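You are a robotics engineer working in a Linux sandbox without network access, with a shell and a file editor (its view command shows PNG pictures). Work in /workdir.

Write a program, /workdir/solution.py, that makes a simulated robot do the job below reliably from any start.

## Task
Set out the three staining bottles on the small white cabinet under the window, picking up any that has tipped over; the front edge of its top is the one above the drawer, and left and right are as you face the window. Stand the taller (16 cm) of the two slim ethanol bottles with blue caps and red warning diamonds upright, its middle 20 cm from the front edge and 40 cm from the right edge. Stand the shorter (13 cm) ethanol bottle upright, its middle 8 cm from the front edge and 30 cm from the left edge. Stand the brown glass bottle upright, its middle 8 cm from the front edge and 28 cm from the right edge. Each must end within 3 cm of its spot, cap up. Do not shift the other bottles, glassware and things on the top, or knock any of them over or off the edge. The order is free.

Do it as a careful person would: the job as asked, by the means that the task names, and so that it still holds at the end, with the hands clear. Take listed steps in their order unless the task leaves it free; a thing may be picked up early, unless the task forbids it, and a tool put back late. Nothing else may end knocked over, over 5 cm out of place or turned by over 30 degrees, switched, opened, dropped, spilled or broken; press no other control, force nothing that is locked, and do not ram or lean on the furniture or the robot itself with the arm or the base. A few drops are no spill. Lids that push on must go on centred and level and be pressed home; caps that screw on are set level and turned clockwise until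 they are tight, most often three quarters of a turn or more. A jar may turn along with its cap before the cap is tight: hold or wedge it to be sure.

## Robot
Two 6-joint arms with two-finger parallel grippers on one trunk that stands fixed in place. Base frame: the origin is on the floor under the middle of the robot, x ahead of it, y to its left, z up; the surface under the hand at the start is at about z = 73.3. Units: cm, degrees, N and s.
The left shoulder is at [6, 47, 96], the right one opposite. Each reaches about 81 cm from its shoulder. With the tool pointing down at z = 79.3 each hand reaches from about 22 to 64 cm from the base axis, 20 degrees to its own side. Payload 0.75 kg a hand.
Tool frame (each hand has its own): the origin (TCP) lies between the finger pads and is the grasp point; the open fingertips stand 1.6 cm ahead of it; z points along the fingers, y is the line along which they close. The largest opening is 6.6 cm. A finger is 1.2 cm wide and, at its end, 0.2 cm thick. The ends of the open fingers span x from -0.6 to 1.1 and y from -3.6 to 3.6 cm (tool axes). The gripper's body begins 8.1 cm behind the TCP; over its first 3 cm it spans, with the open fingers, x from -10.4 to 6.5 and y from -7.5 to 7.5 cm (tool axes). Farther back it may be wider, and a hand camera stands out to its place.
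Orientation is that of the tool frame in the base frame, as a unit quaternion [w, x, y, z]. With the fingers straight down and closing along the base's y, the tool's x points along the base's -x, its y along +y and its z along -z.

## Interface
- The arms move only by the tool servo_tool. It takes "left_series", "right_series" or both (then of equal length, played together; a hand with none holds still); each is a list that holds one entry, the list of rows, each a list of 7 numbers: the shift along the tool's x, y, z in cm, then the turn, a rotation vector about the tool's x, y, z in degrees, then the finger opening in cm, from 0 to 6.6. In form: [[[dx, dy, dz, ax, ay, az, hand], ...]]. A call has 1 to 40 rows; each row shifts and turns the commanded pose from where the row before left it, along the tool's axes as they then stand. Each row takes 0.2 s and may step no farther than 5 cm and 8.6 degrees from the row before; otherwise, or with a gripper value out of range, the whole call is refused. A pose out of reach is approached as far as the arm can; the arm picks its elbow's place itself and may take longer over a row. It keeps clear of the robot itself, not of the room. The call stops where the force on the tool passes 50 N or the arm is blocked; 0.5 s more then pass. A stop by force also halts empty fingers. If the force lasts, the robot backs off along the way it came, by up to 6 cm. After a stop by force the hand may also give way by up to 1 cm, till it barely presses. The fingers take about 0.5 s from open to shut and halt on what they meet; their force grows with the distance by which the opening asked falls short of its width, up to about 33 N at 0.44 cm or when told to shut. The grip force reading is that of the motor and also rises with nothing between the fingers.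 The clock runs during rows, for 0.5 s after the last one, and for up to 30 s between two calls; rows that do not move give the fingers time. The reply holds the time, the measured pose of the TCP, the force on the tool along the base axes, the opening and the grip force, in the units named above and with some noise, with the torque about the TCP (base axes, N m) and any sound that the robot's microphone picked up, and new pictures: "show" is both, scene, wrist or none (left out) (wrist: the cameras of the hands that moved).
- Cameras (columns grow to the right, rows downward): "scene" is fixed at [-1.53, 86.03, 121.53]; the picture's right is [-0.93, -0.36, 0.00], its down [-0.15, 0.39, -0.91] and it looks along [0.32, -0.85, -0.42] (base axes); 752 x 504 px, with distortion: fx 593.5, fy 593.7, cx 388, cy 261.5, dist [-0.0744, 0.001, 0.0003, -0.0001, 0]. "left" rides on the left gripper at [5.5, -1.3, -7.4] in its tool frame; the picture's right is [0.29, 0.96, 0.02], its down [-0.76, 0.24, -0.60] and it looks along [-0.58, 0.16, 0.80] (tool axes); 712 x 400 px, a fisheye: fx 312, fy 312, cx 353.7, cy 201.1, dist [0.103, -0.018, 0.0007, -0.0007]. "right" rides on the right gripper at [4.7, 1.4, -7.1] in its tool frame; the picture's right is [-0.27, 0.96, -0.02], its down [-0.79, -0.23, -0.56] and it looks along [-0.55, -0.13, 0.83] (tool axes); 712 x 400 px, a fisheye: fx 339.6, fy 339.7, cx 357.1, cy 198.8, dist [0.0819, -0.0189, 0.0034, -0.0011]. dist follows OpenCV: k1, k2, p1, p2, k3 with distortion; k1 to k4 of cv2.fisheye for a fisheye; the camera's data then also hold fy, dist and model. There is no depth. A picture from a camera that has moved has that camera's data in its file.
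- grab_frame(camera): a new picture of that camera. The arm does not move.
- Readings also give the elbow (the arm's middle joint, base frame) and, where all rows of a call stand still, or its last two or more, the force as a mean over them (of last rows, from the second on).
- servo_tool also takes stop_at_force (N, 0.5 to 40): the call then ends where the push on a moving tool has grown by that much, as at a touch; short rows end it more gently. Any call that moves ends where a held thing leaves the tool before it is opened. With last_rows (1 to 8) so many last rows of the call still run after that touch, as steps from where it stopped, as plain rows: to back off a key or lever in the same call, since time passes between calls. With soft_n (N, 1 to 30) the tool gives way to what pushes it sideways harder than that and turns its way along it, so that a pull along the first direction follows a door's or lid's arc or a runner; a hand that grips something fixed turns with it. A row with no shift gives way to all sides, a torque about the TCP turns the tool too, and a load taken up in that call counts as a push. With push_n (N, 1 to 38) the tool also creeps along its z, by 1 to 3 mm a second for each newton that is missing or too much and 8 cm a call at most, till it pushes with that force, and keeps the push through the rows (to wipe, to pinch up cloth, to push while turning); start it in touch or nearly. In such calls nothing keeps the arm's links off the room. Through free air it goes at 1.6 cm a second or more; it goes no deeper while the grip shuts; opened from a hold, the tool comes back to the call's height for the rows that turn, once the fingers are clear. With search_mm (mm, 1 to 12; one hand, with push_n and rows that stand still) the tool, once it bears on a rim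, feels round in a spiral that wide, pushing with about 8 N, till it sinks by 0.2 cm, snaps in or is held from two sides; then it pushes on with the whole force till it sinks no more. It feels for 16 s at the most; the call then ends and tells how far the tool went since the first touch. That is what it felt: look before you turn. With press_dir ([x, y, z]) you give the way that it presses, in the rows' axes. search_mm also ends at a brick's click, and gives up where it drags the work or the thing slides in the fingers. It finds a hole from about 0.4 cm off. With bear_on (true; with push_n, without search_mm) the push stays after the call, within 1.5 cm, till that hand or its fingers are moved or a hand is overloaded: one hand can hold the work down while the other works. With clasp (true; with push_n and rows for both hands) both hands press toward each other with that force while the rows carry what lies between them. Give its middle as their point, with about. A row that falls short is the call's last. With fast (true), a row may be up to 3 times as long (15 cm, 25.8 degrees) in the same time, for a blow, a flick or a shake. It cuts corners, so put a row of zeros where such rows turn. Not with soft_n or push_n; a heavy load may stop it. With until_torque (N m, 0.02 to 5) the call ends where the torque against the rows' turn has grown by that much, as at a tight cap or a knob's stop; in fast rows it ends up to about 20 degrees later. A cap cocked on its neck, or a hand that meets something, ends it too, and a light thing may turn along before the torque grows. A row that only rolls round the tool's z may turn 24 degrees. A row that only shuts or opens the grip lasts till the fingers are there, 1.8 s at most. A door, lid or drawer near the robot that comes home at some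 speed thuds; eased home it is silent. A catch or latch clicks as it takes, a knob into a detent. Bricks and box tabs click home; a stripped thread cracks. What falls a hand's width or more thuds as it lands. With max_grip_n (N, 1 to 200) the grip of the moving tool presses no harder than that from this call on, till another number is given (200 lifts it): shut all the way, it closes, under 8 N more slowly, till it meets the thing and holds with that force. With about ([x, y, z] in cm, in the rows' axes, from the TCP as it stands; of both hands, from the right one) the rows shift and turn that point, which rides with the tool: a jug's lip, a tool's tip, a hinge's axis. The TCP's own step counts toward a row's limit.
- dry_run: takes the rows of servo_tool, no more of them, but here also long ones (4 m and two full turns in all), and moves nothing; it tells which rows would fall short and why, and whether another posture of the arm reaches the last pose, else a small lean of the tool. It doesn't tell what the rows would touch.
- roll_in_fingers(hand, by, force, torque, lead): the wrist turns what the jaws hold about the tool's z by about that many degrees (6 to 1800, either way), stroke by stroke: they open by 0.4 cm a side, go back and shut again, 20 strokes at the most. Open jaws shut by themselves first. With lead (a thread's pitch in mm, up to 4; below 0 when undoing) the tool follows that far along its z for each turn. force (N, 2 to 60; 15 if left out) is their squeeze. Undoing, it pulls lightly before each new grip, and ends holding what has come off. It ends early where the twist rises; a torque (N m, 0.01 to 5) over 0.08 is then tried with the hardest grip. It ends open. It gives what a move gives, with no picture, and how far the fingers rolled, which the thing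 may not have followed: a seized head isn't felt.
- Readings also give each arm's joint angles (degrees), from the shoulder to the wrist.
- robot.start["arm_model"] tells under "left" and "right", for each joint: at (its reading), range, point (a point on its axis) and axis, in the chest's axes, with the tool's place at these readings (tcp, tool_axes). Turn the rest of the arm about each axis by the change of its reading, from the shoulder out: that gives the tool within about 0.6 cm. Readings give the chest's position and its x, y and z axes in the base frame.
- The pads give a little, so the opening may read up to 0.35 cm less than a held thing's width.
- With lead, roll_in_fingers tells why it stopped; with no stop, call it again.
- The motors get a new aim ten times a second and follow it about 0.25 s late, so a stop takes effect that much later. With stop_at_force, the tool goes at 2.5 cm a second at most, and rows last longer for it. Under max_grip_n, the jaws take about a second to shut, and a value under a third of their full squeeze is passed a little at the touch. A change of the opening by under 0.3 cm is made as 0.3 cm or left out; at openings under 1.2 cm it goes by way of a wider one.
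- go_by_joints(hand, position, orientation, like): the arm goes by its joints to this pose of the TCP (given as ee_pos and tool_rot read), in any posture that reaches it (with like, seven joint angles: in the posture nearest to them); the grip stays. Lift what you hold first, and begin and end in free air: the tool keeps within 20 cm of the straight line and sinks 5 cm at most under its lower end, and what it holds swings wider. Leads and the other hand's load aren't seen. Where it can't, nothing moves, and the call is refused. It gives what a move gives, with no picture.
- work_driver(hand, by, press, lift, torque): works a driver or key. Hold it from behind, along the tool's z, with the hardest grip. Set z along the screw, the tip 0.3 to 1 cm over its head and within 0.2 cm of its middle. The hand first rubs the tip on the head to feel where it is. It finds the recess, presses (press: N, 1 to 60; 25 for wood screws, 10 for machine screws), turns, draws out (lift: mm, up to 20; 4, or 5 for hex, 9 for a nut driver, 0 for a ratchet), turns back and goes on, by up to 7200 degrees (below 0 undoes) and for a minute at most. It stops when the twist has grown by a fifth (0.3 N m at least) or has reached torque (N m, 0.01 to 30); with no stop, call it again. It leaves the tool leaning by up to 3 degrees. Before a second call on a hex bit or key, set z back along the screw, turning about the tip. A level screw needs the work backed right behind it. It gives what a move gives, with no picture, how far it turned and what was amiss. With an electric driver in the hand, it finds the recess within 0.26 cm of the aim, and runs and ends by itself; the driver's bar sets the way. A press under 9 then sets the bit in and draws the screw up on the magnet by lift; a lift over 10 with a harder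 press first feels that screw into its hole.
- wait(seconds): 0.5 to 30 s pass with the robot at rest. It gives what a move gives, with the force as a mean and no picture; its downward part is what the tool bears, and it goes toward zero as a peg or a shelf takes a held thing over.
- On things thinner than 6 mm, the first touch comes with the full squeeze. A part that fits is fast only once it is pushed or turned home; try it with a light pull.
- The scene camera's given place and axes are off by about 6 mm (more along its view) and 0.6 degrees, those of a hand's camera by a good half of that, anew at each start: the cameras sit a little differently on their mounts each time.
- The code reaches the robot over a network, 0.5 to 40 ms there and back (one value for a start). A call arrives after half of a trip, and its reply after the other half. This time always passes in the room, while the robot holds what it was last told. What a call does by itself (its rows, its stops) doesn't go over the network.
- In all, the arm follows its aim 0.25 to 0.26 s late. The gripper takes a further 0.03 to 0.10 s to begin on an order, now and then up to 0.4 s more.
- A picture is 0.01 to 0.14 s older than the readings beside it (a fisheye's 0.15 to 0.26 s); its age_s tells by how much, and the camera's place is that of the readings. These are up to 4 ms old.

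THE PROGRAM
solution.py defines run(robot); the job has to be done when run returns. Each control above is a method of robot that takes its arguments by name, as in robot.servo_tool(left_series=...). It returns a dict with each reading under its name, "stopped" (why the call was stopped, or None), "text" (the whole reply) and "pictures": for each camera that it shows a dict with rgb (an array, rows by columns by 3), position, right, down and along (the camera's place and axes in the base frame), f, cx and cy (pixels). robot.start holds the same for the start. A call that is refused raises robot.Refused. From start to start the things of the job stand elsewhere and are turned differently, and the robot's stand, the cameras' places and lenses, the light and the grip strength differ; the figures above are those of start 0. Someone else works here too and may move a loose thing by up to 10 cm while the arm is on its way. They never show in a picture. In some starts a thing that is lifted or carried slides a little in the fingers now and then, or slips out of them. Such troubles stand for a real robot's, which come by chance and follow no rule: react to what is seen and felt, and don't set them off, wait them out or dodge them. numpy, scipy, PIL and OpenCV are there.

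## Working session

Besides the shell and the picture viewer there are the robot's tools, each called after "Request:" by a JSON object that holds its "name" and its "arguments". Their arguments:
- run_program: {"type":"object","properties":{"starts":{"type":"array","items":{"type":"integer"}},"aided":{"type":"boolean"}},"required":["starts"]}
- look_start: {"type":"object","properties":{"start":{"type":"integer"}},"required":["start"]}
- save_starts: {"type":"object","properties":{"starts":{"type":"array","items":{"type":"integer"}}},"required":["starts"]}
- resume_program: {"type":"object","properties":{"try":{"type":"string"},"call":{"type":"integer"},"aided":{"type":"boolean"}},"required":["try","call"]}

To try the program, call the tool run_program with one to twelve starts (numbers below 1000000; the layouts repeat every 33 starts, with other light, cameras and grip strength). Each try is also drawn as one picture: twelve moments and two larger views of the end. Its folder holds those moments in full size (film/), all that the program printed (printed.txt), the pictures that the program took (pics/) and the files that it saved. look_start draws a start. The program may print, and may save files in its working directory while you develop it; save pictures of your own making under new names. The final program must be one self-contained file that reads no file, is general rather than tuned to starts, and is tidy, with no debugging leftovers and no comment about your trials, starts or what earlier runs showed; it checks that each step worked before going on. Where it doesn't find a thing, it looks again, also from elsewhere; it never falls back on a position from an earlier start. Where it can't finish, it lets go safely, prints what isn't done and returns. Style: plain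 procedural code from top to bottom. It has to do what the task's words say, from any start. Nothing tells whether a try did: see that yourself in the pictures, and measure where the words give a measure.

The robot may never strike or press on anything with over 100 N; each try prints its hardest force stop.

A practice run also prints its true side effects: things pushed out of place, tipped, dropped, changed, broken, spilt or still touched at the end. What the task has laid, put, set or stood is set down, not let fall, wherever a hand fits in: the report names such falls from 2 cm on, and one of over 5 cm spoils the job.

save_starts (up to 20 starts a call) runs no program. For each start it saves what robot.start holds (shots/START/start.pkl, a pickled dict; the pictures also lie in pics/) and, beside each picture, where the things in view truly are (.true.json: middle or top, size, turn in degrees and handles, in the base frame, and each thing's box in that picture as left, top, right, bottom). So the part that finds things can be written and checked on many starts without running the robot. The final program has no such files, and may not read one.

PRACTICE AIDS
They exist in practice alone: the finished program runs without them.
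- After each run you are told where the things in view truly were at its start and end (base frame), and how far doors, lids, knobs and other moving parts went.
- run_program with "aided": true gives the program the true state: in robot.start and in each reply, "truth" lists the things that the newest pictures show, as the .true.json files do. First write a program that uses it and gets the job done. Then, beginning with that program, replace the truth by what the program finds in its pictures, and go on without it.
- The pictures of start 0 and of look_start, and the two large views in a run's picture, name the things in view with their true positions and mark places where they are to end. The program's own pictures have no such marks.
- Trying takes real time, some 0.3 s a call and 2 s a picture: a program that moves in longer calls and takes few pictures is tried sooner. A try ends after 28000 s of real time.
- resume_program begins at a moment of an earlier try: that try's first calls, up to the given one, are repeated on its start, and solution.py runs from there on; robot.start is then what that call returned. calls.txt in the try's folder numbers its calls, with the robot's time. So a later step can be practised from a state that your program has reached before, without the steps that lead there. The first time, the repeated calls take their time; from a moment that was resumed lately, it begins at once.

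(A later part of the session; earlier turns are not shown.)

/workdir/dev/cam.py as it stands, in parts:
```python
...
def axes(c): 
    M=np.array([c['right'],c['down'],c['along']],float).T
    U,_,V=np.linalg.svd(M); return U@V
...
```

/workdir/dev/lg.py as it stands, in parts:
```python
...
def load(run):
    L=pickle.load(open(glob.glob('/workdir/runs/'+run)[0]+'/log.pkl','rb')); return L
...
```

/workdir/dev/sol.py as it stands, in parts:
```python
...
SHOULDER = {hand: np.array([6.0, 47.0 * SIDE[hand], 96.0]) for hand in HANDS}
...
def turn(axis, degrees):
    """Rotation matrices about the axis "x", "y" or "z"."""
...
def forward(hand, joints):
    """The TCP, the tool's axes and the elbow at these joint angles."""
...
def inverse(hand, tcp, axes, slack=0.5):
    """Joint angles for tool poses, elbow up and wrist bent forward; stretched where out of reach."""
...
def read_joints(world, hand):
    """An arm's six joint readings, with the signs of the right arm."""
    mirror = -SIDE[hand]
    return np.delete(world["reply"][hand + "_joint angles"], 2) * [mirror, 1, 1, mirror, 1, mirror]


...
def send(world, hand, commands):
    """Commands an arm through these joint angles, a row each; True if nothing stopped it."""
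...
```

```bash
cd /workdir; cut -c1-210 runs/014_start88/trace.txt | sed -n 40,150p
```

```text
 140.5     tall ethanol bottle uv [20.05 40.38] foot 0.1 [ 0.    0.    1.   16.55  4.45]
 140.5     brown bottle uv [30.73 22.07] foot 0.1 [ 0.    0.    1.06 15.48  6.64]
 140.5     short ethanol bottle uv [12.22 55.66] foot 0.0 [ 0.    0.    1.   13.46  4.44]
 140.5 plan brown bottle right spot cost 0.5 clear 5.0 pitch 76 held 14.3 off 0.0
 165.9 move_bottle/take_hold r z 27.38 err [-0.13  0.15 -0.15] lead [-0.1  0.5 -0.3 -0.8 -0.5  0.4] w 6.55 
 168.1 -> things_stayed True
 170.1 move_bottle/take_hold r z 18.37 err [ 0.14 -0.25 -0.16] lead [ 0.1  0.5 -0.6 -0.2  0.2  0.2] w 6.55 
 171.1 CLOSE take_hold brown bottle ('end', [0.19, -0.24, 0.35], 'axis', [-0.2, -1.0, -0.0]) [0.49 0.48 0.44 0.28]
 173.6 move_bottle/take_hold r z 17.81 err [0.08 0.08 0.03] lead [-0.1  0.5 -0.2 -0.5 -0.1  0.3] w 6.55 
 174.6 CLOSE take_hold brown bottle ('end', [0.05, -0.11, 0.1], 'axis', [-0.1, -0.7, -0.0]) [0.51 0.49 0.46 0.34]
 177.1 move_bottle/take_hold r z 16.79 err [ 0.02 -0.13 -0.07] lead [-0.1  0.6 -0.6 -0.5 -0.4 -0.1] w 6.55 
 178.1 CLOSE take_hold brown bottle ('end', [0.05, -0.06, 0.01], 'axis', [0.1, -0.1, -0.0]) [0.59 0.58 0.56 0.36]
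 180.8 move_bottle/take_hold r z 15.55 err [ 0.19 -0.01 -0.32] lead [-0.   0.1  0.1 -0.6  0.1  0.5] w 6.55 
 181.8 CLOSE take_hold brown bottle ('end', [-0.03, 0.01, -0.03], 'axis', [0.4, -0.7, -0.0]) [0.64 0.64 0.63 0.59]
 184.2 move_bottle/take_hold r z 14.76 err [ 0.09  0.07 -0.1 ] lead [-0.1  0.5 -0.2 -0.9  0.2  0.5] w 6.55 
 185.3 CLOSE take_hold brown bottle ('end', [0.11, 0.03, 0.01], 'axis', [0.3, -0.1, -0.0]) [0.63 0.62 0.61 0.58]
 187.3 move_bottle/take_hold r z 14.77 err [ 0.16  0.02 -0.09] lead [ 0.3  0.1  0.1 -0.6  0.6  0.8] w 6.55 
 188.4 opening 3.8 w 3.74 F 0.0 z 14.83 
 189.6 opening 0.0 w 3.17 F 33.1 z 14.91 
 189.6 -> take_hold [ 0.25 -0.22  0.3 ]
 192.7 move_bottle/carry r z 14.96 err [-0.24 -0.06 -1.7 ] lead [ 0.1 -4.5  0.3 -0.5 -0.3 -0.2] w 3.17 
 194.0 carry/settle r z 15.08 err [-0.01 -0.19 -1.58] lead [ 0.  -5.8 -0.  -1.3  0.3  0.7] w 3.17 
 195.2 carry/settle r z 15.03 err [-0.13 -0.17 -1.64] lead [0. 0. 0. 0. 0. 0.] w 3.17 stopped in row 3 (right hand): the force on the tool passed its limit at 50 N (the readings are from after the stop); the co
 195.2 -> carry False
 196.1 move_bottle/set_down r z 15.01 err [0.06 0.08 0.38] lead [ 0.   0.3 -0.3 -0.3  0.3  0.1] w 3.17 
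 197.1 move_bottle/set_down r z 14.94 err [ 0.03 -0.02  0.33] lead [ 0.   0.6 -0.4 -0.4  0.2  0.5] w 3.17 
 198.0 move_bottle/set_down r z 14.88 err [0.11 0.06 0.34] lead [ 0.   0.7 -0.1 -0.4  0.1  0.7] w 3.17 
 199.8 opening 3.9 w 3.85 F 0.1 z 14.67 
 200.9 opening 6.6 w 6.59 F 0.1 z 14.41 
 203.4 move_bottle/withdraw r z 20.83 err [-0.08 -0.12  0.42] lead [ 0.  -1.5 -0.8  0.6 -0.5 -0.2] w 6.59 
 207.9 move_bottle/withdraw r z 31.94 err [-0.13  0.03 -0.3 ] lead [-0.4  0.  -0.4  0.6  0.8 -0.2] w 6.59 
 237.5 SURVEY top [59.73  5.08 73.76  1.63] missing set()
 237.5     tall ethanol bottle uv [20.06 40.36] foot 0.0 [ 0.    0.    1.   16.56  4.45]
 237.5     brown bottle uv [30.49 21.94] foot 0.1 [ 0.    0.    1.06 15.53  6.65]
 237.5     short ethanol bottle uv [12.25 55.64] foot 0.0 [ 0.    0.    1.   13.44  4.47]
 237.5 plan brown bottle right spot cost 0.5 clear 4.8 pitch 78 held 14.3 off 0.0
 262.9 move_bottle/take_hold r z 29.06 err [-0.27 -0.08  0.47] lead [-0.1  1.3 -0.1  0.1 -0.8  0.1] w 6.59 
 265.0 -> things_stayed True
 267.5 move_bottle/take_hold r z 19.13 err [-0.02  0.28 -0.46] lead [-0.3  0.5 -0.3  0.7 -0.8 -0.4] w 6.59 
 268.5 CLOSE take_hold brown bottle ('end', [0.12, -0.23, 0.34], 'axis', [-1.0, 0.4, -0.0]) [0.52 0.48 0.45 0.34]
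 270.8 move_bottle/take_hold r z 18.66 err [-0.11 -0.01  0.09] lead [-0.2  1.  -0.8  0.9 -0.3 -0.4] w 6.59 
 271.8 CLOSE take_hold brown bottle ('end', [0.11, -0.09, 0.07], 'axis', [0.1, 0.5, -0.0]) [0.51 0.5  0.45 0.41]
 274.4 move_bottle/take_hold r z 17.70 err [0.14 0.13 0.33] lead [-0.1  1.1 -0.6  0.5 -0.2 -0.2] w 6.59 
 275.4 CLOSE take_hold brown bottle ('end', [0.14, 0.04, 0.02], 'axis', [-0.2, -0.8, -0.0]) [0.53 0.52 0.48 0.34]
 278.0 move_bottle/take_hold r z 16.19 err [-0.07  0.13  0.06] lead [-0.3  1.1 -0.4  0.5 -0.4  0.1] w 6.59 
 279.0 CLOSE take_hold brown bottle ('end', [-0.04, -0.02, -0.03], 'axis', [0.5, -0.4, -0.0]) [0.63 0.62 0.62 0.37]
 281.4 move_bottle/take_hold r z 14.94 err [-0.01  0.09  0.09] lead [-0.3  1.  -0.3 -0.2 -0.3  0.2] w 6.59 
 282.4 CLOSE take_hold brown bottle ('end', [0.02, 0.0, 0.0], 'axis', [0.3, -0.1, -0.0]) [0.64 0.64 0.64 0.55]
 284.5 move_bottle/take_hold r z 14.79 err [ 0.16 -0.12 -0.06] lead [-0.1  0.9  0.5  0.2  0.1  0.2] w 6.59 
 285.6 take_hold/settle r z 14.52 err [-0.12  0.02 -0.33] lead [ 0.1 -0.5  0.3  0.2  0.2  0.2] w 6.59 
 287.0 take_hold/settle r z 15.01 err [0.08 0.01 0.16] lead [-0.1 -1.8 -0.2  0.1  0.   0.5] w 6.59 
 288.1 opening 3.8 w 3.82 F 0.0 z 15.20 
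 289.3 opening 0.0 w 3.17 F 32.5 z 15.18 
 289.3 -> take_hold [ 0.25 -0.2   0.28]
 291.4 move_bottle/carry r z 15.24 err [-0.09 -0.02 -1.41] lead [ 0.1 -4.4  0.4  0.4 -0.1 -0.1] w 3.17 
 292.7 carry/settle r z 15.34 err [-0.18 -0.03 -1.31] lead [0. 0. 0. 0. 0. 0.] w 3.17 stopped in row 3 (right hand): the force on the tool passed its limit at 50 N (the readings are from after the stop); the co
 292.7 -> carry False
 293.6 move_bottle/set_down r z 15.36 err [0.   0.01 0.42] lead [ 0.   0.5 -0.5 -0.6  0.3  0.5] w 3.17 
 294.5 move_bottle/set_down r z 15.35 err [0.06 0.06 0.4 ] lead [ 0.   0.8 -0.4 -0.6  0.3  0.7] w 3.17 
 295.4 move_bottle/set_down r z 15.33 err [0.08 0.05 0.37] lead [-0.   1.  -0.2 -0.6  0.3  0.9] w 3.17 
 297.2 opening 3.9 w 3.89 F 0.1 z 15.10 
 298.4 opening 6.6 w 6.59 F 0.1 z 15.01 
 300.9 move_bottle/withdraw r z 21.42 err [-0.06  0.06  0.41] lead [-0.  -1.6 -0.7  0.5 -0.  -0.4] w 6.59 
 305.6 move_bottle/withdraw r z 32.07 err [-0.22  0.14 -0.17] lead [-0.7  0.1 -0.1  0.5  0.6 -0.7] w 6.59 
 335.0 SURVEY top [59.73  5.08 73.76  1.63] missing set()
 335.0     tall ethanol bottle uv [20.05 40.35] foot 0.1 [ 0.    0.    1.   16.55  4.44]
 335.0     brown bottle uv [30.18 21.9 ] foot 0.1 [ 0.    0.    1.06 15.49  6.65]
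 335.0     short ethanol bottle uv [12.23 55.64] foot 0.0 [ 0.    0.    1.   13.46  4.46]
 335.0 plan brown bottle right spot cost 0.5 clear 4.9 pitch 75 held 14.3 off 0.0
 360.8 move_bottle/take_hold r z 28.47 err [-0.24 -0.25  0.38] lead [ 0.2  1.5 -1.3  0.  -0.2  0.1] w 6.59 
 362.9 -> things_stayed True
 364.9 move_bottle/take_hold r z 19.07 err [-0.01  0.1  -0.01] lead [-0.3  1.2 -1.1 -0.  -0.1  0.1] w 6.59 
 365.9 CLOSE take_hold brown bottle ('end', [0.25, -0.19, 0.27], 'axis', [0.3, -0.8, -0.0]) [0.53 0.52 0.47 0.4 ]
 368.4 move_bottle/take_hold r z 18.27 err [0.21 0.1  0.13] lead [-0.3  0.8 -0.3 -0.3 -0.6  0.1] w 6.59 
 369.4 CLOSE take_hold brown bottle ('end', [0.0, -0.07, 0.09], 'axis', [0.2, -0.9, -0.0]) [0.51 0.48 0.41 0.35]
 371.9 move_bottle/take_hold r z 17.43 err [0.12 0.02 0.35] lead [-0.2  1.  -0.2 -0.4 -0.3  0.4] w 6.59 
 372.9 CLOSE take_hold brown bottle ('end', [0.06, -0.01, 0.04], 'axis', [-0.1, -0.8, -0.0]) [0.53 0.51 0.45 0.35]
 375.4 move_bottle/take_hold r z 15.92 err [-0.05  0.01 -0.06] lead [-0.1  1.1 -0.7  0.3 -0.2 -0.4] w 6.59 
 376.4 CLOSE take_hold brown bottle ('end', [0.0, -0.07, -0.02], 'axis', [0.1, -0.4, -0.0]) [0.63 0.62 0.61 0.46]
 378.9 move_bottle/take_hold r z 14.83 err [ 0.02  0.12 -0.02] lead [-0.3  0.9 -0.2 -0.  -0.4  0.3] w 6.59 
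 379.9 CLOSE take_hold brown bottle ('end', [-0.01, 0.01, -0.02], 'axis', [0.6, -0.0, -0.0]) [0.63 0.63 0.63 0.61]
 382.2 move_bottle/take_hold r z 14.25 err [-0.16 -0.08 -0.58] lead [-0.1 -1.  -0.1 -0.1 -0.2  0.3] w 6.59 
 383.6 take_hold/settle r z 15.22 err [0.01 0.07 0.39] lead [-0.1 -1.8 -0.2 -0.4  0.1  0.6] w 6.59 
 385.2 take_hold/settle r z 15.11 err [-0.    0.    0.28] lead [-0.2  0.9  0.2 -0.1 -0.2 -0.2] w 6.59 
 386.1 take_hold/settle r z 14.76 err [-0.02 -0.05 -0.07] lead [-0.   0.9 -0.5  0.2 -0.3 -0.3] w 6.59 
 387.2 opening 3.8 w 3.78 F 0.1 z 14.72 
 388.3 opening 0.0 w 3.2 F 33.6 z 14.70 
 388.3 -> take_hold [ 0.2  -0.19  0.25]
 391.6 move_bottle/carry r z 14.71 err [-0.35 -0.14 -1.92] lead [-0.  -4.4 -0.3  0.6 -0.4 -0.9] w 3.2 
 392.9 carry/settle r z 14.66 err [-0.38 -0.15 -1.97] lead [-0.3 -5.6 -1.  -0.1 -0.1 -0.2] w 3.2 
 394.2 carry/settle r z 15.07 err [-0.19 -0.13 -1.56] lead [0. 0. 0. 0. 0. 0.] w 3.2 stopped in row 4 (right hand): the arm was blocked; the commanded pose is now the measured one
 394.2 -> carry False
 395.1 move_bottle/set_down r z 14.67 err [-0.05 -0.04 -0.  ] lead [ 0.   0.2 -0.5 -0.6  0.3  0.1] w 3.2 
 396.1 move_bottle/set_down r z 14.72 err [0.04 0.02 0.44] lead [ 0.   0.6 -0.6 -0.4  0.2  0.3] w 3.2 
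 397.0 move_bottle/set_down r z 14.68 err [0.05 0.01 0.36] lead [ 0.   0.9 -0.6 -0.4  0.1  0.4] w 3.2 
 397.9 move_bottle/set_down r z 14.66 err [0.09 0.06 0.39] lead [ 0.   1.  -0.3 -0.4  0.1  0.6] w 3.2 
 399.8 opening 3.9 w 3.89 F 0.0 z 14.62 
 400.9 opening 6.6 w 6.59 F 0.0 z 14.60 
 403.4 move_bottle/withdraw r z 20.62 err [-0.07  0.14  0.02] lead [-0.1 -2.  -0.4  0.2 -0.2  0.2] w 6.59 
 408.0 move_bottle/withdraw r z 32.07 err [-0.11 -0.04 -0.17] lead [-0.4 -0.2  0.1  0.6  0.1 -0.3] w 6.59 
 437.6 SURVEY top [59.73  5.08 73.76  1.63] missing set()
 437.6     tall ethanol bottle uv [20.05 40.36] foot 0.1 [ 0.    0.    1.   16.52  4.45]
 437.6     brown bottle uv [30.06 21.76] foot 0.1 [ 0.    0.    1.06 15.52  6.64]
 437.6     short ethanol bottle uv [12.24 55.64] foot -0.0 [ 0.    0.    1.06 13.48  4.47]
 437.6 plan brown bottle right spot cost 0.4 clear 5.1 pitch 75 held 14.3 off 0.0
 463.0 move_bottle/take_hold r z 29.30 err [-0.1   0.12  0.3 ] lead [-0.1  0.8 -0.3 -0.5 -0.6  0.7] w 6.59 
 465.2 -> things_stayed True
 467.2 move_bottle/take_hold r z 20.16 err [-0.07  0.05  0.16] lead [-0.3  0.9 -0.5 -0.2 -0.6  0.6] w 6.59 
 468.2 CLOSE take_hold brown bottle ('end', [-0.02, -0.24, 0.28], 'axis', [0.6, 0.9, -0.0]) [0.5  0.48 0.47 0.34]
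 470.6 move_bottle/take_hold r z 18.78 err [ 0.05 -0.05 -0.07] lead [-0.2  0.7 -0.5  0.1 -0.7  0. ] w 6.59 
 471.6 CLOSE take_hold brown bottle ('end', [0.14, 0.01, 0.07], 'axis', [-0.5, -0.8, -0.0]) [0.53 0.53 0.47 0.32]
```

```bash
cd /workdir; grep -E "carry|plan|uv" runs/014_start88/trace.txt | grep -v ethanol | cut -c1-170 | sed -n 1,120p
```

```text
  30.9     brown bottle uv [30.75 22.06] foot 0.1 [ 0.    0.    1.06 15.5   6.65]
  83.5 move_bottle/carry r z 15.27 err [-0.25 -0.02 -0.76] lead [-0.3 -2.1  0.2 -0.2 -0.1  0.6] w 4.18 
  84.6 carry/settle r z 16.25 err [ 0.07 -0.04  0.22] lead [-0.3 -1.7 -0.6 -0.   0.4  0.1] w 4.18 
  86.0 carry/settle r z 16.07 err [0.   0.01 0.04] lead [ 0.1  0.4 -0.5 -0.3  0.1  0.2] w 4.18 
  90.5 move_bottle/carry r z 13.12 err [ 0.06 -0.   -0.43] lead [ 0.2 -0.1  0.1  1.  -0.  -0.7] w 4.18 
  90.5 -> carry True
 140.5     brown bottle uv [30.73 22.07] foot 0.1 [ 0.    0.    1.06 15.48  6.64]
 140.5 plan brown bottle right spot cost 0.5 clear 5.0 pitch 76 held 14.3 off 0.0
 192.7 move_bottle/carry r z 14.96 err [-0.24 -0.06 -1.7 ] lead [ 0.1 -4.5  0.3 -0.5 -0.3 -0.2] w 3.17 
 194.0 carry/settle r z 15.08 err [-0.01 -0.19 -1.58] lead [ 0.  -5.8 -0.  -1.3  0.3  0.7] w 3.17 
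 195.2 carry/settle r z 15.03 err [-0.13 -0.17 -1.64] lead [0. 0. 0. 0. 0. 0.] w 3.17 stopped in row 3 (right hand): the force on the tool passed its limit at 50 N (the r
 195.2 -> carry False
 237.5     brown bottle uv [30.49 21.94] foot 0.1 [ 0.    0.    1.06 15.53  6.65]
 237.5 plan brown bottle right spot cost 0.5 clear 4.8 pitch 78 held 14.3 off 0.0
 291.4 move_bottle/carry r z 15.24 err [-0.09 -0.02 -1.41] lead [ 0.1 -4.4  0.4  0.4 -0.1 -0.1] w 3.17 
 292.7 carry/settle r z 15.34 err [-0.18 -0.03 -1.31] lead [0. 0. 0. 0. 0. 0.] w 3.17 stopped in row 3 (right hand): the force on the tool passed its limit at 50 N (the r
 292.7 -> carry False
 335.0     brown bottle uv [30.18 21.9 ] foot 0.1 [ 0.    0.    1.06 15.49  6.65]
 335.0 plan brown bottle right spot cost 0.5 clear 4.9 pitch 75 held 14.3 off 0.0
 391.6 move_bottle/carry r z 14.71 err [-0.35 -0.14 -1.92] lead [-0.  -4.4 -0.3  0.6 -0.4 -0.9] w 3.2 
 392.9 carry/settle r z 14.66 err [-0.38 -0.15 -1.97] lead [-0.3 -5.6 -1.  -0.1 -0.1 -0.2] w 3.2 
 394.2 carry/settle r z 15.07 err [-0.19 -0.13 -1.56] lead [0. 0. 0. 0. 0. 0.] w 3.2 stopped in row 4 (right hand): the arm was blocked; the commanded pose is now the mea
 394.2 -> carry False
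 437.6     brown bottle uv [30.06 21.76] foot 0.1 [ 0.    0.    1.06 15.52  6.64]
 437.6 plan brown bottle right spot cost 0.4 clear 5.1 pitch 75 held 14.3 off 0.0
 490.9 move_bottle/carry r z 15.18 err [-0.33 -0.11 -1.44] lead [ 0.  -4.  -0.1  0.2 -0.4 -0.6] w 3.24 
 492.0 carry/settle r z 15.23 err [-0.26  0.08 -1.39] lead [-0.2 -4.9 -0.8 -0.7  0.3  0.2] w 3.24 
 493.1 carry/settle r z 15.68 err [-0.05 -0.01 -0.94] lead [-0.2 -5.7 -0.9 -0.1  0.5  0.1] w 3.24 
 494.5 carry/settle r z 15.51 err [-0.15 -0.13 -1.11] lead [0. 0. 0. 0. 0. 0.] w 3.24 stopped in row 3 (right hand): the arm was blocked; the commanded pose is now the me
 494.5 -> carry False
 537.7     brown bottle uv [29.92 21.9 ] foot 0.1 [ 0.    0.    1.06 15.53  6.65]
 537.7 plan brown bottle right spot cost 0.4 clear 4.9 pitch 77 held 14.3 off 0.0
 587.8 move_bottle/carry r z 14.81 err [-0.33  0.09 -1.8 ] lead [-0.1 -4.6  0.2  0.3 -0.3 -0.6] w 3.17 
 589.1 carry/settle r z 14.85 err [-0.28 -0.02 -1.76] lead [-0.3 -5.9 -0.7 -0.1  0.3 -0.3] w 3.17 
 590.3 carry/settle r z 14.85 err [-0.22 -0.12 -1.76] lead [0. 0. 0. 0. 0. 0.] w 3.17 stopped in row 3 (right hand): the arm was blocked; the commanded pose is now the me
 590.3 -> carry False
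 632.9     brown bottle uv [29.6 21.9] foot 0.1 [ 0.    0.    1.06 15.51  6.65]
 632.9 plan brown bottle right spot cost 0.4 clear 5.1 pitch 75 held 14.3 off 0.0
 683.6 move_bottle/carry r z 14.90 err [-0.17 -0.14 -1.75] lead [-0.1 -4.4 -0.   0.5  0.1 -0.6] w 3.17 
 685.0 carry/settle r z 15.19 err [-0.31  0.22 -1.46] lead [-0.1 -5.5 -0.3 -0.3  0.4  0.3] w 3.17 
 686.1 carry/settle r z 15.25 err [-0.24  0.11 -1.4 ] lead [0. 0. 0. 0. 0. 0.] w 3.17 stopped in row 3 (right hand): the force on the tool passed its limit at 50 N (the r
 686.1 -> carry False
 729.4     brown bottle uv [29.35 22.12] foot 0.1 [ 0.    0.    1.06 15.51  6.66]
 729.4 plan brown bottle right spot cost 0.4 clear 5.0 pitch 76 held 14.3 off 0.0
 780.4 move_bottle/carry r z 15.00 err [-0.24 -0.03 -1.67] lead [ 0.1 -4.4  0.5  0.3 -0.2  0.5] w 3.24 
 781.7 carry/settle r z 15.06 err [-0.23 -0.02 -1.61] lead [-0.1 -5.7 -0.4  0.6  0.2  0. ] w 3.24 
 783.0 carry/settle r z 15.19 err [-0.21 -0.08 -1.49] lead [0. 0. 0. 0. 0. 0.] w 3.24 stopped in row 3 (right hand): the arm was blocked; the commanded pose is now the me
 783.0 -> carry False
 825.8     brown bottle uv [28.98 22.  ] foot 0.1 [ 0.    0.    1.06 15.49  6.65]
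 825.8 plan brown bottle right spot cost 0.4 clear 4.9 pitch 78 held 14.3 off 0.0
 877.0 move_bottle/carry r z 15.14 err [-0.33  0.15 -1.49] lead [-0.1 -4.2  0.3 -0.4 -0.2  0.1] w 3.28 
 878.3 carry/settle r z 15.09 err [-0.26 -0.04 -1.55] lead [-0.2 -5.3 -0.7  0.5  0.3 -0.4] w 3.28 
 879.7 carry/settle r z 15.30 err [-0.19 -0.11 -1.34] lead [0. 0. 0. 0. 0. 0.] w 3.28 stopped in row 3 (right hand): the arm was blocked; the commanded pose is now the me
 879.7 -> carry False
 923.8     brown bottle uv [29.14 21.84] foot 0.1 [ 0.    0.    1.06 15.54  6.63]
 923.8 plan brown bottle right spot cost 0.4 clear 5.2 pitch 72 held 14.4 off 0.0
 972.9 move_bottle/carry r z 14.84 err [-0.05 -0.15 -1.78] lead [ 0.2 -4.8  0.3 -0.5 -0.3  0.3] w 3.2 
 974.2 carry/settle r z 14.91 err [-0.06 -0.11 -1.71] lead [0. 0. 0. 0. 0. 0.] w 3.2 stopped in row 3 (right hand): the force on the tool passed its limit at 50 N (the re
 974.2 -> carry False
1016.4     brown bottle uv [29.01 21.74] foot 0.1 [ 0.    0.    1.06 15.54  6.64]
1016.4 plan brown bottle right spot cost 0.4 clear 4.9 pitch 74 held 14.4 off 0.0
1070.5 move_bottle/carry r z 14.87 err [-0.23 -0.13 -1.76] lead [-0.  -4.3  0.1 -0.2  0.1  0.2] w 3.2 
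1071.8 carry/settle r z 14.96 err [-0.16 -0.1  -1.67] lead [ 0.1 -5.6 -0.4 -0.8  0.4  0.6] w 3.2 
1073.2 carry/settle r z 15.22 err [-0.28  0.14 -1.41] lead [0. 0. 0. 0. 0. 0.] w 3.2 stopped in row 3 (right hand): the arm was blocked; the commanded pose is now the mea
1073.2 -> carry False
1117.9     brown bottle uv [29.03 22.3 ] foot 0.1 [ 0.    0.    1.06 15.51  6.62]
1117.9 plan brown bottle right spot cost 0.4 clear 5.1 pitch 75 held 14.3 off 0.0
1167.9 move_bottle/carry r z 14.69 err [-0.36 -0.15 -1.9 ] lead [-0.3 -4.4 -0.2  0.5 -0.3 -0.8] w 3.2 
1169.2 carry/settle r z 14.98 err [-0.26  0.06 -1.6 ] lead [-0.4 -5.6 -0.6 -0.5  0.2  0.5] w 3.2 
1170.6 carry/settle r z 15.20 err [-0.15 -0.06 -1.38] lead [0. 0. 0. 0. 0. 0.] w 3.2 stopped in row 3 (right hand): the arm was blocked; the commanded pose is now the mea
1170.6 -> carry False
1214.4     brown bottle uv [29.01 22.18] foot 0.1 [ 0.    0.    1.06 15.46  6.64]
1214.4 plan brown bottle right spot cost 0.4 clear 4.9 pitch 77 held 14.3 off 0.0
1266.8 move_bottle/carry r z 14.89 err [-0.24 -0.25 -1.8 ] lead [-0.2 -4.3 -0.  -0.  -0.2  0.6] w 3.2 
1268.1 carry/settle r z 15.11 err [-0.24 -0.03 -1.57] lead [ 0.1 -5.4 -0.6  0.8  0.5 -0.2] w 3.2 
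1269.5 carry/settle r z 15.42 err [-0.16  0.06 -1.27] lead [0. 0. 0. 0. 0. 0.] w 3.2 stopped in row 3 (right hand): the arm was blocked; the commanded pose is now the mea
1269.5 -> carry False
1314.1     brown bottle uv [29.06 22.18] foot 0.1 [ 0.    0.    1.06 15.5   6.62]
1314.1 plan brown bottle right spot cost 0.4 clear 5.1 pitch 75 held 14.3 off 0.0
1367.5 move_bottle/carry r z 15.14 err [-0.11 -0.27 -1.54] lead [-0.  -4.2  0.1 -0.2 -0.   0.5] w 3.28 
1368.8 carry/settle r z 15.14 err [-0.2  -0.15 -1.54] lead [ 0.2 -5.2 -0.7  0.6  0.4 -0.3] w 3.28 
1370.3 carry/settle r z 15.37 err [-0.19 -0.02 -1.31] lead [0. 0. 0. 0. 0. 0.] w 3.28 stopped in row 3 (right hand): the arm was blocked; the commanded pose is now the me
1370.3 -> carry False
1414.4     brown bottle uv [29.21 22.31] foot 0.1 [ 0.    0.    1.06 15.5   6.63]
```

```bash
cd /workdir/dev; cat lg.py; cat > t_lift.py <<'EOF'
import glob, pickle, numpy as np, sys
from sol import *
np.set_printoptions(precision=1, suppress=True, linewidth=220)
for d in sorted(glob.glob('../runs/0*')):
    if d.split('/')[-1][:3] < (sys.argv[1] if len(sys.argv) > 1 else '008'): continue
    try: L = pickle.load(open(d + '/log.pkl', 'rb'))
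    except Exception as e: continue
    C = L['calls']; n = 0
    for i, c in enumerate(C):
        if c['load'] > 3 and c['tag'] in ('move_bottle/carry', 'carry/settle'):
            h = c['hand']; tcp, axes, _ = forward(h, c['read'])
            r = np.linalg.norm((tcp - SHOULDER[h])[:2])
            print(d[8:], c['tag'][-6:], 'r %.0f' % r, 'q', c['read'][[1, 2, 4]], 'dq', (c['read'] - C[i - 1]['read'])[[1, 2, 4]], 'lead', (c['cmd'] - c['read'])[[1, 2, 4]], 'F', np.array(c['reply'][h + '_wrist_force']), 'STOP' if c['reply']['stopped'] else '')
            n += 1
            if n > 11: break
    del L
EOF
OMP_NUM_THREADS=1 python t_lift.py
```

```text
import sys,pickle,glob,time,types,os
import numpy as np, cv2
import sol as S
from cam import montage,dots
np.set_printoptions(precision=2,suppress=True,linewidth=220)
def load(run):
    L=pickle.load(open(glob.glob('/workdir/runs/'+run)[0]+'/log.pkl','rb')); return L
def world(L,fit=None):
    return {'fit':(L['surveys'][0]['fit'] if fit is None else fit).copy(),'calibrated':True,'things':{},'random':np.random.default_rng(0),'white':dict(L['white'] or {})}
def view(w,rec):
    cam=rec['cam']; r=rec['reply']; pic=dict(r['pictures'][cam],rgb=cv2.imdecode(rec['png'],1))
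    w['robot']=types.SimpleNamespace(wait=lambda seconds:r,grab_frame=lambda camera:{'pictures':{cam:pic}})
    return S.take_view(w,cam)
def show(v,gain=1.4): return np.clip(v['picture']['rgb'][:,:,::-1]*gain,0,255).astype('u1').copy()
def draw(im,n,t,v,col):
    px,_,sh=S.outline(n,t[None],v)
    for p in px[sh]: cv2.circle(im,(int(round(p[0])),int(round(p[1]))),1,col,-1)
def sub(f,a,b):
    f='/workdir/'+f; s=open(f).read(); assert s.count(a)==1,(f,a,s.count(a)); open(f,'w').write(s.replace(a,b))
def survey_views(L,k):
    w=world(L,L['surveys'][k]['fit']); V=[view(w,r) for r in L['views'] if r['tag']=='look_from' and r['survey']==k]
    w['information']=np.eye(46)*1e6; S.register(w,V,(6,4))
    for v in V: S.describe(w,v)
    return w,V
008_start0 /carry r 66 q [46.5 76.2 43.7] dq [-1.9 -0.4 -0.3] lead [-3.1  0.5  0. ] F [ 15.9  17.2 -13.8] 
008_start0 settle r 66 q [46.3 76.7 43.8] dq [-0.2  0.5  0.1] lead [-3.   0.5  0.4] F [ 16.7  18.6 -14. ] 
008_start0 /carry r 50 q [39.2 91.5 79.1] dq [-7.1 14.8 35.3] lead [ 0.4 -0.4  0.7] F [ -2.5 -12.5  -0.9] 
008_start5 /carry r 64 q [46.2 77.2 48.9] dq [-2.   0.3  0.1] lead [-3.1  0.6 -0.2] F [ 13.6  12.3 -13.9] 
008_start5 settle r 64 q [46.  77.3 48.7] dq [-0.2  0.1 -0.2] lead [-3.1  0.7  0.1] F [ 18.   17.6 -13. ] 
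008_start5 /carry r 49 q [38.1 94.8 76.7] dq [-7.9 17.5 28. ] lead [-2.4  0.4  0.5] F [  8.2  16.  -13.8] 
009_start1 /carry r 62 q [40.4 85.6 46.2] dq [-2.5  0.1 -0.4] lead [-2.6  0.2 -0. ] F [ 8.7  9.5 -5. ] 
009_start1 /carry r 49 q [37.4 91.8 78.5] dq [-3.   6.2 32.3] lead [ 0.2 -0.1 -0. ] F [ -2.9 -15.6   3.2] 
009_start13 /carry r 68 q [51.4 66.7 41.7] dq [-2.3  0.5 -1.1] lead [-3.1  0.6  0.3] F [ 16.   21.6 -14.5] 
009_start13 /carry r 54 q [40.2 90.2 68.3] dq [-11.2  23.5  26.6] lead [-2.6  0.8  0.3] F [  5.4  18.2 -13.9] 
009_start14 /carry r 53 q [36.4 91.6 64.3] dq [-1.9  0.1  0.6] lead [-2.6 -0.6  0.2] F [  0.8  -0.3 -12.7] 
009_start14 settle r 53 q [36.3 91.2 64.5] dq [-0.1 -0.4  0.2] lead [-2.7 -0.3  0.1] F [  1.7   1.4 -13.1] 
009_start14 /carry r 41 q [ 26.8 110.4  76.8] dq [-9.5 19.2 12.3] lead [-2.2  0.4 -0. ] F [  4.8  14.1 -13.2] 
009_start32 /carry r 68 q [51.1 69.4 42.3] dq [-0.9  0.4 -0.3] lead [-4.5  0.5 -0.2] F [ 23.8  23.3 -20.4] 
009_start32 settle r 68 q [51.2 69.6 42.2] dq [ 0.1  0.2 -0.1] lead [0. 0. 0.] F [ 4.1  3.6 -0.4] STOP
009_start32 /carry r 67 q [48.5 72.1 41.6] dq [-2.5  1.1 -0.3] lead [-2.7 -0.4 -0.1] F [  8.5   8.1 -15.2] 
009_start32 settle r 67 q [48.5 71.7 41.8] dq [ 0.  -0.4  0.2] lead [ 0.5 -0.8  0.2] F [-14.4 -13.3   1.9] 
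009_start32 settle r 67 q [48.9 71.3 41.8] dq [ 0.4 -0.4  0. ] lead [ 0.5 -0.8  0.2] F [-14.5 -13.2   2.6] 
009_start32 /carry r 53 q [39.3 92.1 69.8] dq [-9.6 20.8 28. ] lead [-2.1 -0.3  0.3] F [  8.   16.4 -14.8] 
009_start34 /carry r 60 q [41.3 84.  52.4] dq [-2.4 -0.1  0. ] lead [-2.6 -0.5  0.4] F [  2.9   4.2 -13.7] 
009_start34 settle r 60 q [41.3 84.  52.4] dq [0. 0. 0.] lead [-1.6 -0.5  0.4] F [-3.5 -3.8 -8.1] 
009_start34 /carry r 49 q [38.1 90.8 79.5] dq [-3.2  6.8 27.1] lead [ 0.3 -0.5  0.5] F [ -3.6 -15.1   0.1] 
009_start46 /carry r 68 q [50.1 68.  44.3] dq [-4.4  0.6 -1.1] lead [-3.   0.1  0.1] F [ 13.3  17.  -12.5] 
009_start46 settle r 68 q [50.1 68.  44.1] dq [ 0.   0.  -0.2] lead [-1.3 -0.7  0.7] F [-2.8 -2.2 -5. ] 
009_start46 /carry r 54 q [49.9 72.8 85.4] dq [-0.2  4.8 41.3] lead [ 0.3 -0.8  0.7] F [ -5.5 -20.7   1.2] 
011_start68 /carry r 70 q [53.9 68.6 36.8] dq [-2.4  0.7 -0.6] lead [-3.2  0.7 -0.1] F [ 21.2  13.6 -16.2] 
011_start68 /carry r 53 q [43.1 92.9 72.1] dq [-10.8  24.3  35.3] lead [-2.4  0.3  0.5] F [ 15.5   9.9 -14.1] 
011_start69 /carry r 60 q [41.6 84.2 54.7] dq [-2.1 -0.4  0.1] lead [-2.7 -0.   0.2] F [  5.8   1.5 -14.4] 
011_start69 /carry r 45 q [35.6 98.  81.6] dq [-6.  13.8 26.9] lead [-0.4 -0.5  0.3] F [-2.6 -9.1 -1. ] 
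011_start73 /carry r 62 q [43.8 82.4 49.8] dq [-1.6  0.  -0.2] lead [-3.2  0.2 -0.1] F [ 12.7  11.6 -16.2] 
011_start73 settle r 62 q [43.1 82.6 49.6] dq [-0.7  0.2 -0.2] lead [-3.   0.3  0.6] F [ 15.9  16.2 -14.7] 
011_start73 settle r 62 q [43.  82.6 50. ] dq [-0.1  0.   0.4] lead [-0.6 -0.6  0.6] F [-11.3 -13.7  -0.6] 
011_start73 settle r 62 q [43.4 82.5 50.1] dq [ 0.4 -0.1  0.1] lead [ 0.1 -0.6  0.6] F [-10.6 -12.6   0.8] 
011_start73 /carry r 49 q [38.5 93.3 77.9] dq [-4.9 10.8 27.8] lead [-2.5  0.1  0.4] F [  4.8  10.5 -13.7] 
011_start75 /carry r 60 q [46.7 75.3 62.2] dq [-2.3 -0.1  0.2] lead [-2.7 -0.1  0.4] F [ 10.3  10.3 -12.1] 
011_start75 /carry r 47 q [36.9 96.2 78.1] dq [-9.8 20.9 15.9] lead [-2.3  0.6 -0. ] F [  6.1  16.5 -13.8] 
011_start77 /carry r 66 q [47.3 76.9 40.1] dq [-2.3  0.5 -0.7] lead [-2.9  0.6  0. ] F [ 16.1  16.6 -15.6] 
011_start77 settle r 66 q [47.3 76.9 40.1] dq [0. 0. 0.] lead [-2.2 -0.5  0.5] F [-3.7 -3.5 -9.6] 
011_start77 /carry r 50 q [41.2 89.8 78.8] dq [-6.1 12.9 38.7] lead [ 0.2 -0.5  0.3] F [ -2.2 -15.7   0.6] 
011_start78 /carry r 63 q [41.6 88.1 38.6] dq [-1.5  0.4 -1.2] lead [-3.3  0.4  0.1] F [ 15.6  14.  -16.1] 
011_start78 settle r 63 q [41.  88.1 38.6] dq [-0.6  0.   0. ] lead [-3.3  0.5  0.5] F [ 14.6  11.8 -15.4] 
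011_start78 /carry r 50 q [40.5 90.1 77.3] dq [-0.5  2.  38.7] lead [-2.9  0.7  0.5] F [ 10.   17.7 -15.2] 
011_start81 /carry r 65 q [46.5 75.4 44.3] dq [-1.8  0.3 -0.3] lead [-3.4  0.5  0.1] F [ 14.2  14.4 -15.1] 
011_start81 settle r 65 q [46.1 75.4 44.3] dq [-0.4  0.   0. ] lead [-3.3 -0.1  0.6] F [  7.4   7.  -14.4] 
011_start81 /carry r 48 q [37.2 93.  79.5] dq [-8.9 17.6 35.2] lead [-2.1  0.   0.3] F [  0.   -4.3 -11.1] 
011_start82 /carry r 63 q [43.6 82.3 45.3] dq [-2.2  0.1 -0.6] lead [-2.9  0.7  0.2] F [ 17.2  15.4 -15.3] 
011_start82 settle r 63 q [43.5 82.6 45.3] dq [-0.1  0.3  0. ] lead [-2.8  0.5  0.7] F [ 14.3  14.4 -13.3] 
011_start82 settle r 63 q [43.5 82.6 45.7] dq [0.  0.  0.4] lead [-2.4 -0.5  0.8] F [ -0.5  -2.3 -11.6] 
011_start82 /carry r 48 q [36.5 96.7 76.7] dq [-7.  14.1 31. ] lead [-0.8 -0.7  0.4] F [-1.9 -9.3 -6.2] 
013_start72 /carry r 64 q [44.  79.8 42.3] dq [-1.5 -0.1 -0.4] lead [-3.6  0.1 -0.2] F [ -0.8   1.1 -14.3] 
013_start72 settle r 64 q [43.  79.7 42.3] dq [-1.  -0.1  0. ] lead [-3.3  0.6  0.3] F [ 16.8  16.3 -15.7] 
013_start72 settle r 64 q [42.9 79.8 42.6] dq [-0.1  0.1  0.3] lead [-0.5  0.6  0.1] F [-0.5 -0.2  0.4] 
013_start72 settle r 64 q [43.8 79.9 42.3] dq [ 0.9  0.1 -0.3] lead [-0.4  0.6 -0.2] F [-4.4 -4.8  0.7] 
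013_start72 settle r 64 q [43.8 79.9 42.4] dq [0.  0.  0.1] lead [-3.4  0.1  0.2] F [  6.6   7.8 -14.9] 
013_start72 /carry r 50 q [35.3 97.  71.7] dq [-8.5 17.1 29.3] lead [-3.1  0.2  0.1] F [  9.4  16.9 -14.7] 
014_start83 /carry r 65 q [47.8 77.6 42.5] dq [-1.7  0.4 -0.5] lead [-3.2  0.6 -0.2] F [ 14.8  14.7 -14.6] 
014_start83 settle r 66 q [47.6 76.9 42.3] dq [-0.2 -0.7 -0.2] lead [-3.2 -0.   0.5] F [  4.7   3.9 -13.6] 
014_start83 settle r 66 q [47.5 77.2 42.8] dq [-0.1  0.3  0.5] lead [-2.8  0.5  0.3] F [  9.6   7.2 -12.8] 
014_start83 settle r 65 q [47.5 77.2 42.2] dq [ 0.   0.  -0.6] lead [-1.6  0.6  0.1] F [ 7.1  6.5 -7.5] 
014_start83 /carry r 49 q [38.4 97.9 74.6] dq [-9.1 20.7 32.4] lead [-2.2  0.1  0.3] F [  3.9   7.3 -13.6] 
014_start84 /carry r 57 q [43.6 82.7 65.8] dq [-2.1  0.2  0. ] lead [-2.6  0.2  0.4] F [ 14.6  14.1 -13.2] 
014_start84 settle r 57 q [43.5 82.7 66. ] dq [-0.1  0.   0.2] lead [-2.6 -0.7  0.4] F [ -1.9  -0.9 -13.7] 
014_start84 settle r 57 q [43.5 82.1 66.1] dq [ 0.  -0.6  0.1] lead [-2.  -0.3  0.2] F [ -3.6  -5.1 -10.3] 
014_start84 settle r 57 q [43.5 82.5 65.7] dq [ 0.   0.4 -0.4] lead [-1.5  0.4 -0. ] F [ 9.1 10.7 -6.4] 
014_start84 /carry r 47 q [ 34.7 101.2  74.6] dq [-8.8 18.7  8.9] lead [-2.1  0.4  0.3] F [  6.   15.3 -13.8] 
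014_start85 /carry r 62 q [43.  82.2 52. ] dq [-1.9  0.   0.2] lead [-3.1  0.2  0. ] F [  5.2   5.3 -13.9] 
014_start85 settle r 62 q [42.5 82.2 51.9] dq [-0.5  0.  -0.1] lead [-2.8  0.3  0.3] F [  9.3  11.6 -12.9] 
014_start85 settle r 62 q [42.4 82.3 51.8] dq [-0.1  0.1 -0.1] lead [-0.6  0.3  0.6] F [ 4.9  4.5 -2.5] 
014_start85 settle r 62 q [43.  82.  52.2] dq [ 0.6 -0.3  0.4] lead [-0.2 -0.2  0.4] F [-13.8 -15.6   0.2] 
014_start85 settle r 62 q [43.  82.  51.7] dq [ 0.   0.  -0.5] lead [-2.6  0.6  0. ] F [ 10.9  12.4 -12. ] 
014_start85 /carry r 47 q [35.1 98.2 79. ] dq [-7.9 16.2 27.3] lead [-0.8 -0.6  0.4] F [ -2.3 -10.4  -5. ] 
014_start86 /carry r 58 q [39.1 91.4 49.1] dq [-2.   0.3 -0.5] lead [-2.8  0.4  0. ] F [  9.6   8.7 -14.7] 
014_start86 settle r 58 q [38.6 91.1 49.1] dq [-0.5 -0.3  0. ] lead [-2.6 -0.2  0.5] F [  1.7  -1.5 -13.5] 
014_start86 settle r 58 q [38.7 91.2 49.6] dq [0.1 0.1 0.5] lead [-0.9  0.5  0.3] F [ 0.   1.8 -3.7] 
014_start86 settle r 58 q [38.7 91.2 49.2] dq [ 0.   0.  -0.4] lead [ 0.   0.6 -0.1] F [0.5 0.1 1.2] 
014_start86 /carry r 43 q [ 33.6 103.2  77.4] dq [-5.1 12.  28.2] lead [ 0.2 -0.9  0.3] F [ -4.1 -14.    0.5] 
014_start87 /carry r 63 q [45.5 79.3 50.5] dq [-1.8  0.  -0.5] lead [-3.2  0.5 -0. ] F [ 14.3  14.9 -15.3] 
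014_start87 settle r 63 q [45.2 79.5 50.6] dq [-0.3  0.2  0.1] lead [-3.1  0.3  0.3] F [ 14.3  12.9 -13.6] 
014_start87 /carry r 51 q [38.4 94.1 74.5] dq [-6.8 14.6 23.9] lead [-2.8  0.7  0.1] F [  6.5  16.3 -13.8] 
014_start88 /carry r 68 q [52.3 70.2 43.1] dq [-1.   0.6 -0.1] lead [-4.5  0.3 -0.3] F [ 24.6  20.  -22.1] 
014_start88 settle r 68 q [52.3 69.9 42.7] dq [ 0.  -0.3 -0.4] lead [-5.8 -0.   0.3] F [ 12.5  10.5 -27.2] 
014_start88 settle r 68 q [52.2 70.2 42.8] dq [-0.1  0.3  0.1] lead [0. 0. 0.] F [-5.3 -4.4 -1.3] STOP
014_start88 /carry r 68 q [51.7 72.7 43.3] dq [-1.   0.5 -1.1] lead [-4.4  0.4 -0.1] F [ 26.2  22.4 -18.1] 
014_start88 settle r 68 q [51.5 72.9 43.5] dq [-0.2  0.2  0.2] lead [0. 0. 0.] F [ 0.5 -0.3 -0.1] STOP
014_start88 /carry r 68 q [50.2 74.2 41. ] dq [-0.8  0.8 -0.6] lead [-4.4 -0.3 -0.4] F [ 28.2  22.9 -25.7] 
014_start88 settle r 68 q [50.1 74.1 40.7] dq [-0.1 -0.1 -0.3] lead [-5.6 -1.  -0.1] F [ 17.2  15.5 -31.3] 
014_start88 settle r 68 q [50.  73.7 40.7] dq [-0.1 -0.4  0. ] lead [0. 0. 0.] F [ 2.6  2.1 -0.4] STOP
014_start88 /carry r 68 q [49.7 74.4 41.8] dq [-1.   0.4 -0.5] lead [-4.  -0.1 -0.4] F [ 24.2  20.1 -15.9] 
014_start88 settle r 68 q [49.6 74.2 40.9] dq [-0.1 -0.2 -0.9] lead [-4.9 -0.8  0.3] F [ 10.8  11.  -18.4] 
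014_start88 settle r 68 q [49.6 74.  41.5] dq [ 0.  -0.2  0.6] lead [-5.7 -0.9  0.5] F [ 24.6  20.5 -29.4] 
014_start88 settle r 68 q [49.6 73.9 41.7] dq [ 0.  -0.1  0.2] lead [0. 0. 0.] F [ 0.8  0.4 -0.7] STOP
014_start89 /carry r 66 q [48.6 76.3 42.3] dq [-2.3  0.4 -0.9] lead [-3.   0.6  0.3] F [ 10.7   9.6 -13.8] 
014_start89 settle r 66 q [48.4 76.7 42.4] dq [-0.2  0.4  0.1] lead [-2.8  0.4  0.9] F [ 18.6  17.5 -14.6] 
014_start89 /carry r 51 q [41.2 92.8 74.6] dq [-7.2 16.1 32.2] lead [-2.3  0.5  0.2] F [  6.8  12.5 -12.2] 
```

```bash
cd /workdir; grep -nE " 18[5-9]\.| 19[0-5]\." runs/014_start88/calls.txt | cut -c1-160 | head; head -3 runs/014_start88/calls.txt | cut -c1-200; ls runs/014_start88; cat dev/build.sh; cd dev; OMP_NUM_THREADS=1 python -c "
from lg import *
L=load('014_start88')
for c in L['calls']:
    if 185<c['reply']['clock']<196: print(c['reply']['clock'], c['cmd'].tolist(), c['read'], c['reply']['right_wrist_force'], c['reply']['right_ft_torque'])
print(c['reply']['text'])
"
```

```text
112:112 185.3 s wait
113:113 185.3 s grab_frame
114:114 187.3 s servo_tool
115:115 188.4 s servo_tool
116:116 189.6 s servo_tool
117:117 192.7 s servo_tool
118:118 194.0 s servo_tool
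119:119 195.2 s servo_tool
1 2.1 s servo_tool
2 4.2 s servo_tool
3 5.3 s wait
calls.txt
film
film.png
log.pkl
pics
printed.txt
solution.py
trace.txt
#!/bin/bash
cd /workdir; cat src/p[0-9].py > dev/sol.py
if [ "$1" = dev ]; then cat dev/sol.py dev/wrap.py > solution.py; elif [ "$1" = final ]; then cp dev/sol.py solution.py; fi
187.3 [41.14245113371212, 53.42097346200168, 69.69572421509758, -110.12764815342403, 43.813289286173855, 127.76405078324262] [  40.8   53.3   69.6 -109.5   43.2  127. ] [-7.5, -7.8, 4.6] [0.06, 0.25, 0.32]
192.7 [41.21490226742426, 47.80559844845845, 70.54550871334952, -107.07977463585206, 42.821760068740765, 124.39588876069432] [  41.1   52.3   70.2 -106.6   43.1  124.6] [24.6, 20.0, -22.1] [-0.09, -0.36, -0.23]
194.0 [40.80245113371213, 46.510197951312136, 69.87508713349516, -107.80954927170413, 43.017600687407615, 124.39177752138865] [  40.8   52.3   69.9 -106.5   42.7  123.7] [12.5, 10.5, -27.2] [-0.1, -0.19, -0.1]
195.2 [40.9, 52.2, 70.2, -106.6, 42.8, 124.2] [  40.9   52.2   70.2 -106.6   42.8  124.2] [-5.3, -4.4, -1.3] [-0.09, -0.29, -0.21]
clock: 1412.3
left_ee_pos: [28.36, 30.63, 104.46]
left_tool_rot: [-0.005, 0.206, 0.978, -0.006]
left_wrist_force: [11.3, -8.4, 6.5]
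left_ft_torque: [0.34, 0.34, -0.07]
left_width: 6.59
left_finger_force: 0.1
left_joint angles: [35.6, -15.2, 0.0, 109.2, 0.9, 86.4, 11.6]
left_elbow: [4.3, 48.19, 126.49]
right_ee_pos: [29.03, -31.59, 105.74]
right_tool_rot: [-0.002, -0.15, 0.988, -0.028]
right_wrist_force: [10.7, 6.5, 6.1]
right_ft_torque: [-0.13, 0.36, 0.02]
right_width: 6.59
right_finger_force: 0.0
right_joint angles: [35.8, -14.4, 0.0, 106.1, -2.7, 90.1, 18.5]
right_elbow: [4.62, -48.0, 126.5]
left joints allow a turn about the tool's z of: [180.0, -160.0]
chest position: [-0.02, -0.02, 96.0]
chest axes: [[1.0, 0.0, 0.0], [0.0, 1.0, 0.0], [0.0, 0.0, 1.0]]
stops so far: 13, the hardest at 50 N
```

```bash
cd /workdir; cat > dev/probe_lift.py <<'EOF'


def run(robot):
    np.set_printoptions(precision=1, suppress=True, linewidth=200)
    h = "right"
    world = {"robot": robot, "reply": robot.start, "opening": {h: 0.0},
             "command": {h: np.array([41.14245113371212, 53.42097346200168, 69.69572421509758, -110.12764815342403, 43.813289286173855, 127.76405078324262])}}
    def show(tag):
        q = read_joints(world, h); tcp, axes, el = forward(h, q); u = turn("z", q[0])[:, 0]
        print(tag, "lever %.1f" % ((tcp - SHOULDER[h]) @ u), "z %.2f" % world["reply"][h + "_ee_pos"][2], "q", q[[1, 2, 4]], "lead", (world["command"][h] - q)[[1, 2, 4]], "F", np.array(world["reply"][h + "_wrist_force"]), (world["reply"]["stopped"] or "")[30:60])
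    def pose(q1, q2, q3, axes):
        t, a, _ = forward(h, [q1, q2, q3, 0, 0, 0]); wrist = t - 20 * a[:, 2]
        return inverse(h, wrist + 20 * axes[:, 2], axes, slack=0.01)
    def go(q, n=4): return send(world, h, np.linspace(world["command"][h], q, n + 1)[1:])
    show("start")
    q0 = read_joints(world, h); axes = forward(h, q0)[1]
    lead = np.array([0, -3.0, -0.7, 0, 0, 0])
    go(q0 + lead); show("preload")
    go(pose(q0[0], q0[1], q0[2] - 4, axes) + lead, 6); show("elbow")
    for k in range(4):
        base = world["command"][h].copy(); qa = read_joints(world, h)[1]
        for i in range(1, 6):
            c = base.copy(); c[1] = qa - 2.8 - 0.4 * i
            ok = go(c, 2); show("  try")
            if not ok or read_joints(world, h)[1] < qa - 0.6: break
        q = read_joints(world, h); axes = turn("z", -6) @ axes
        go(pose(q[0] + 2.5, q[1], q[2], axes) + lead, 8); show("swing")
EOF
cat dev/sol.py dev/probe_lift.py > solution.py
```

```text
(no output)
```

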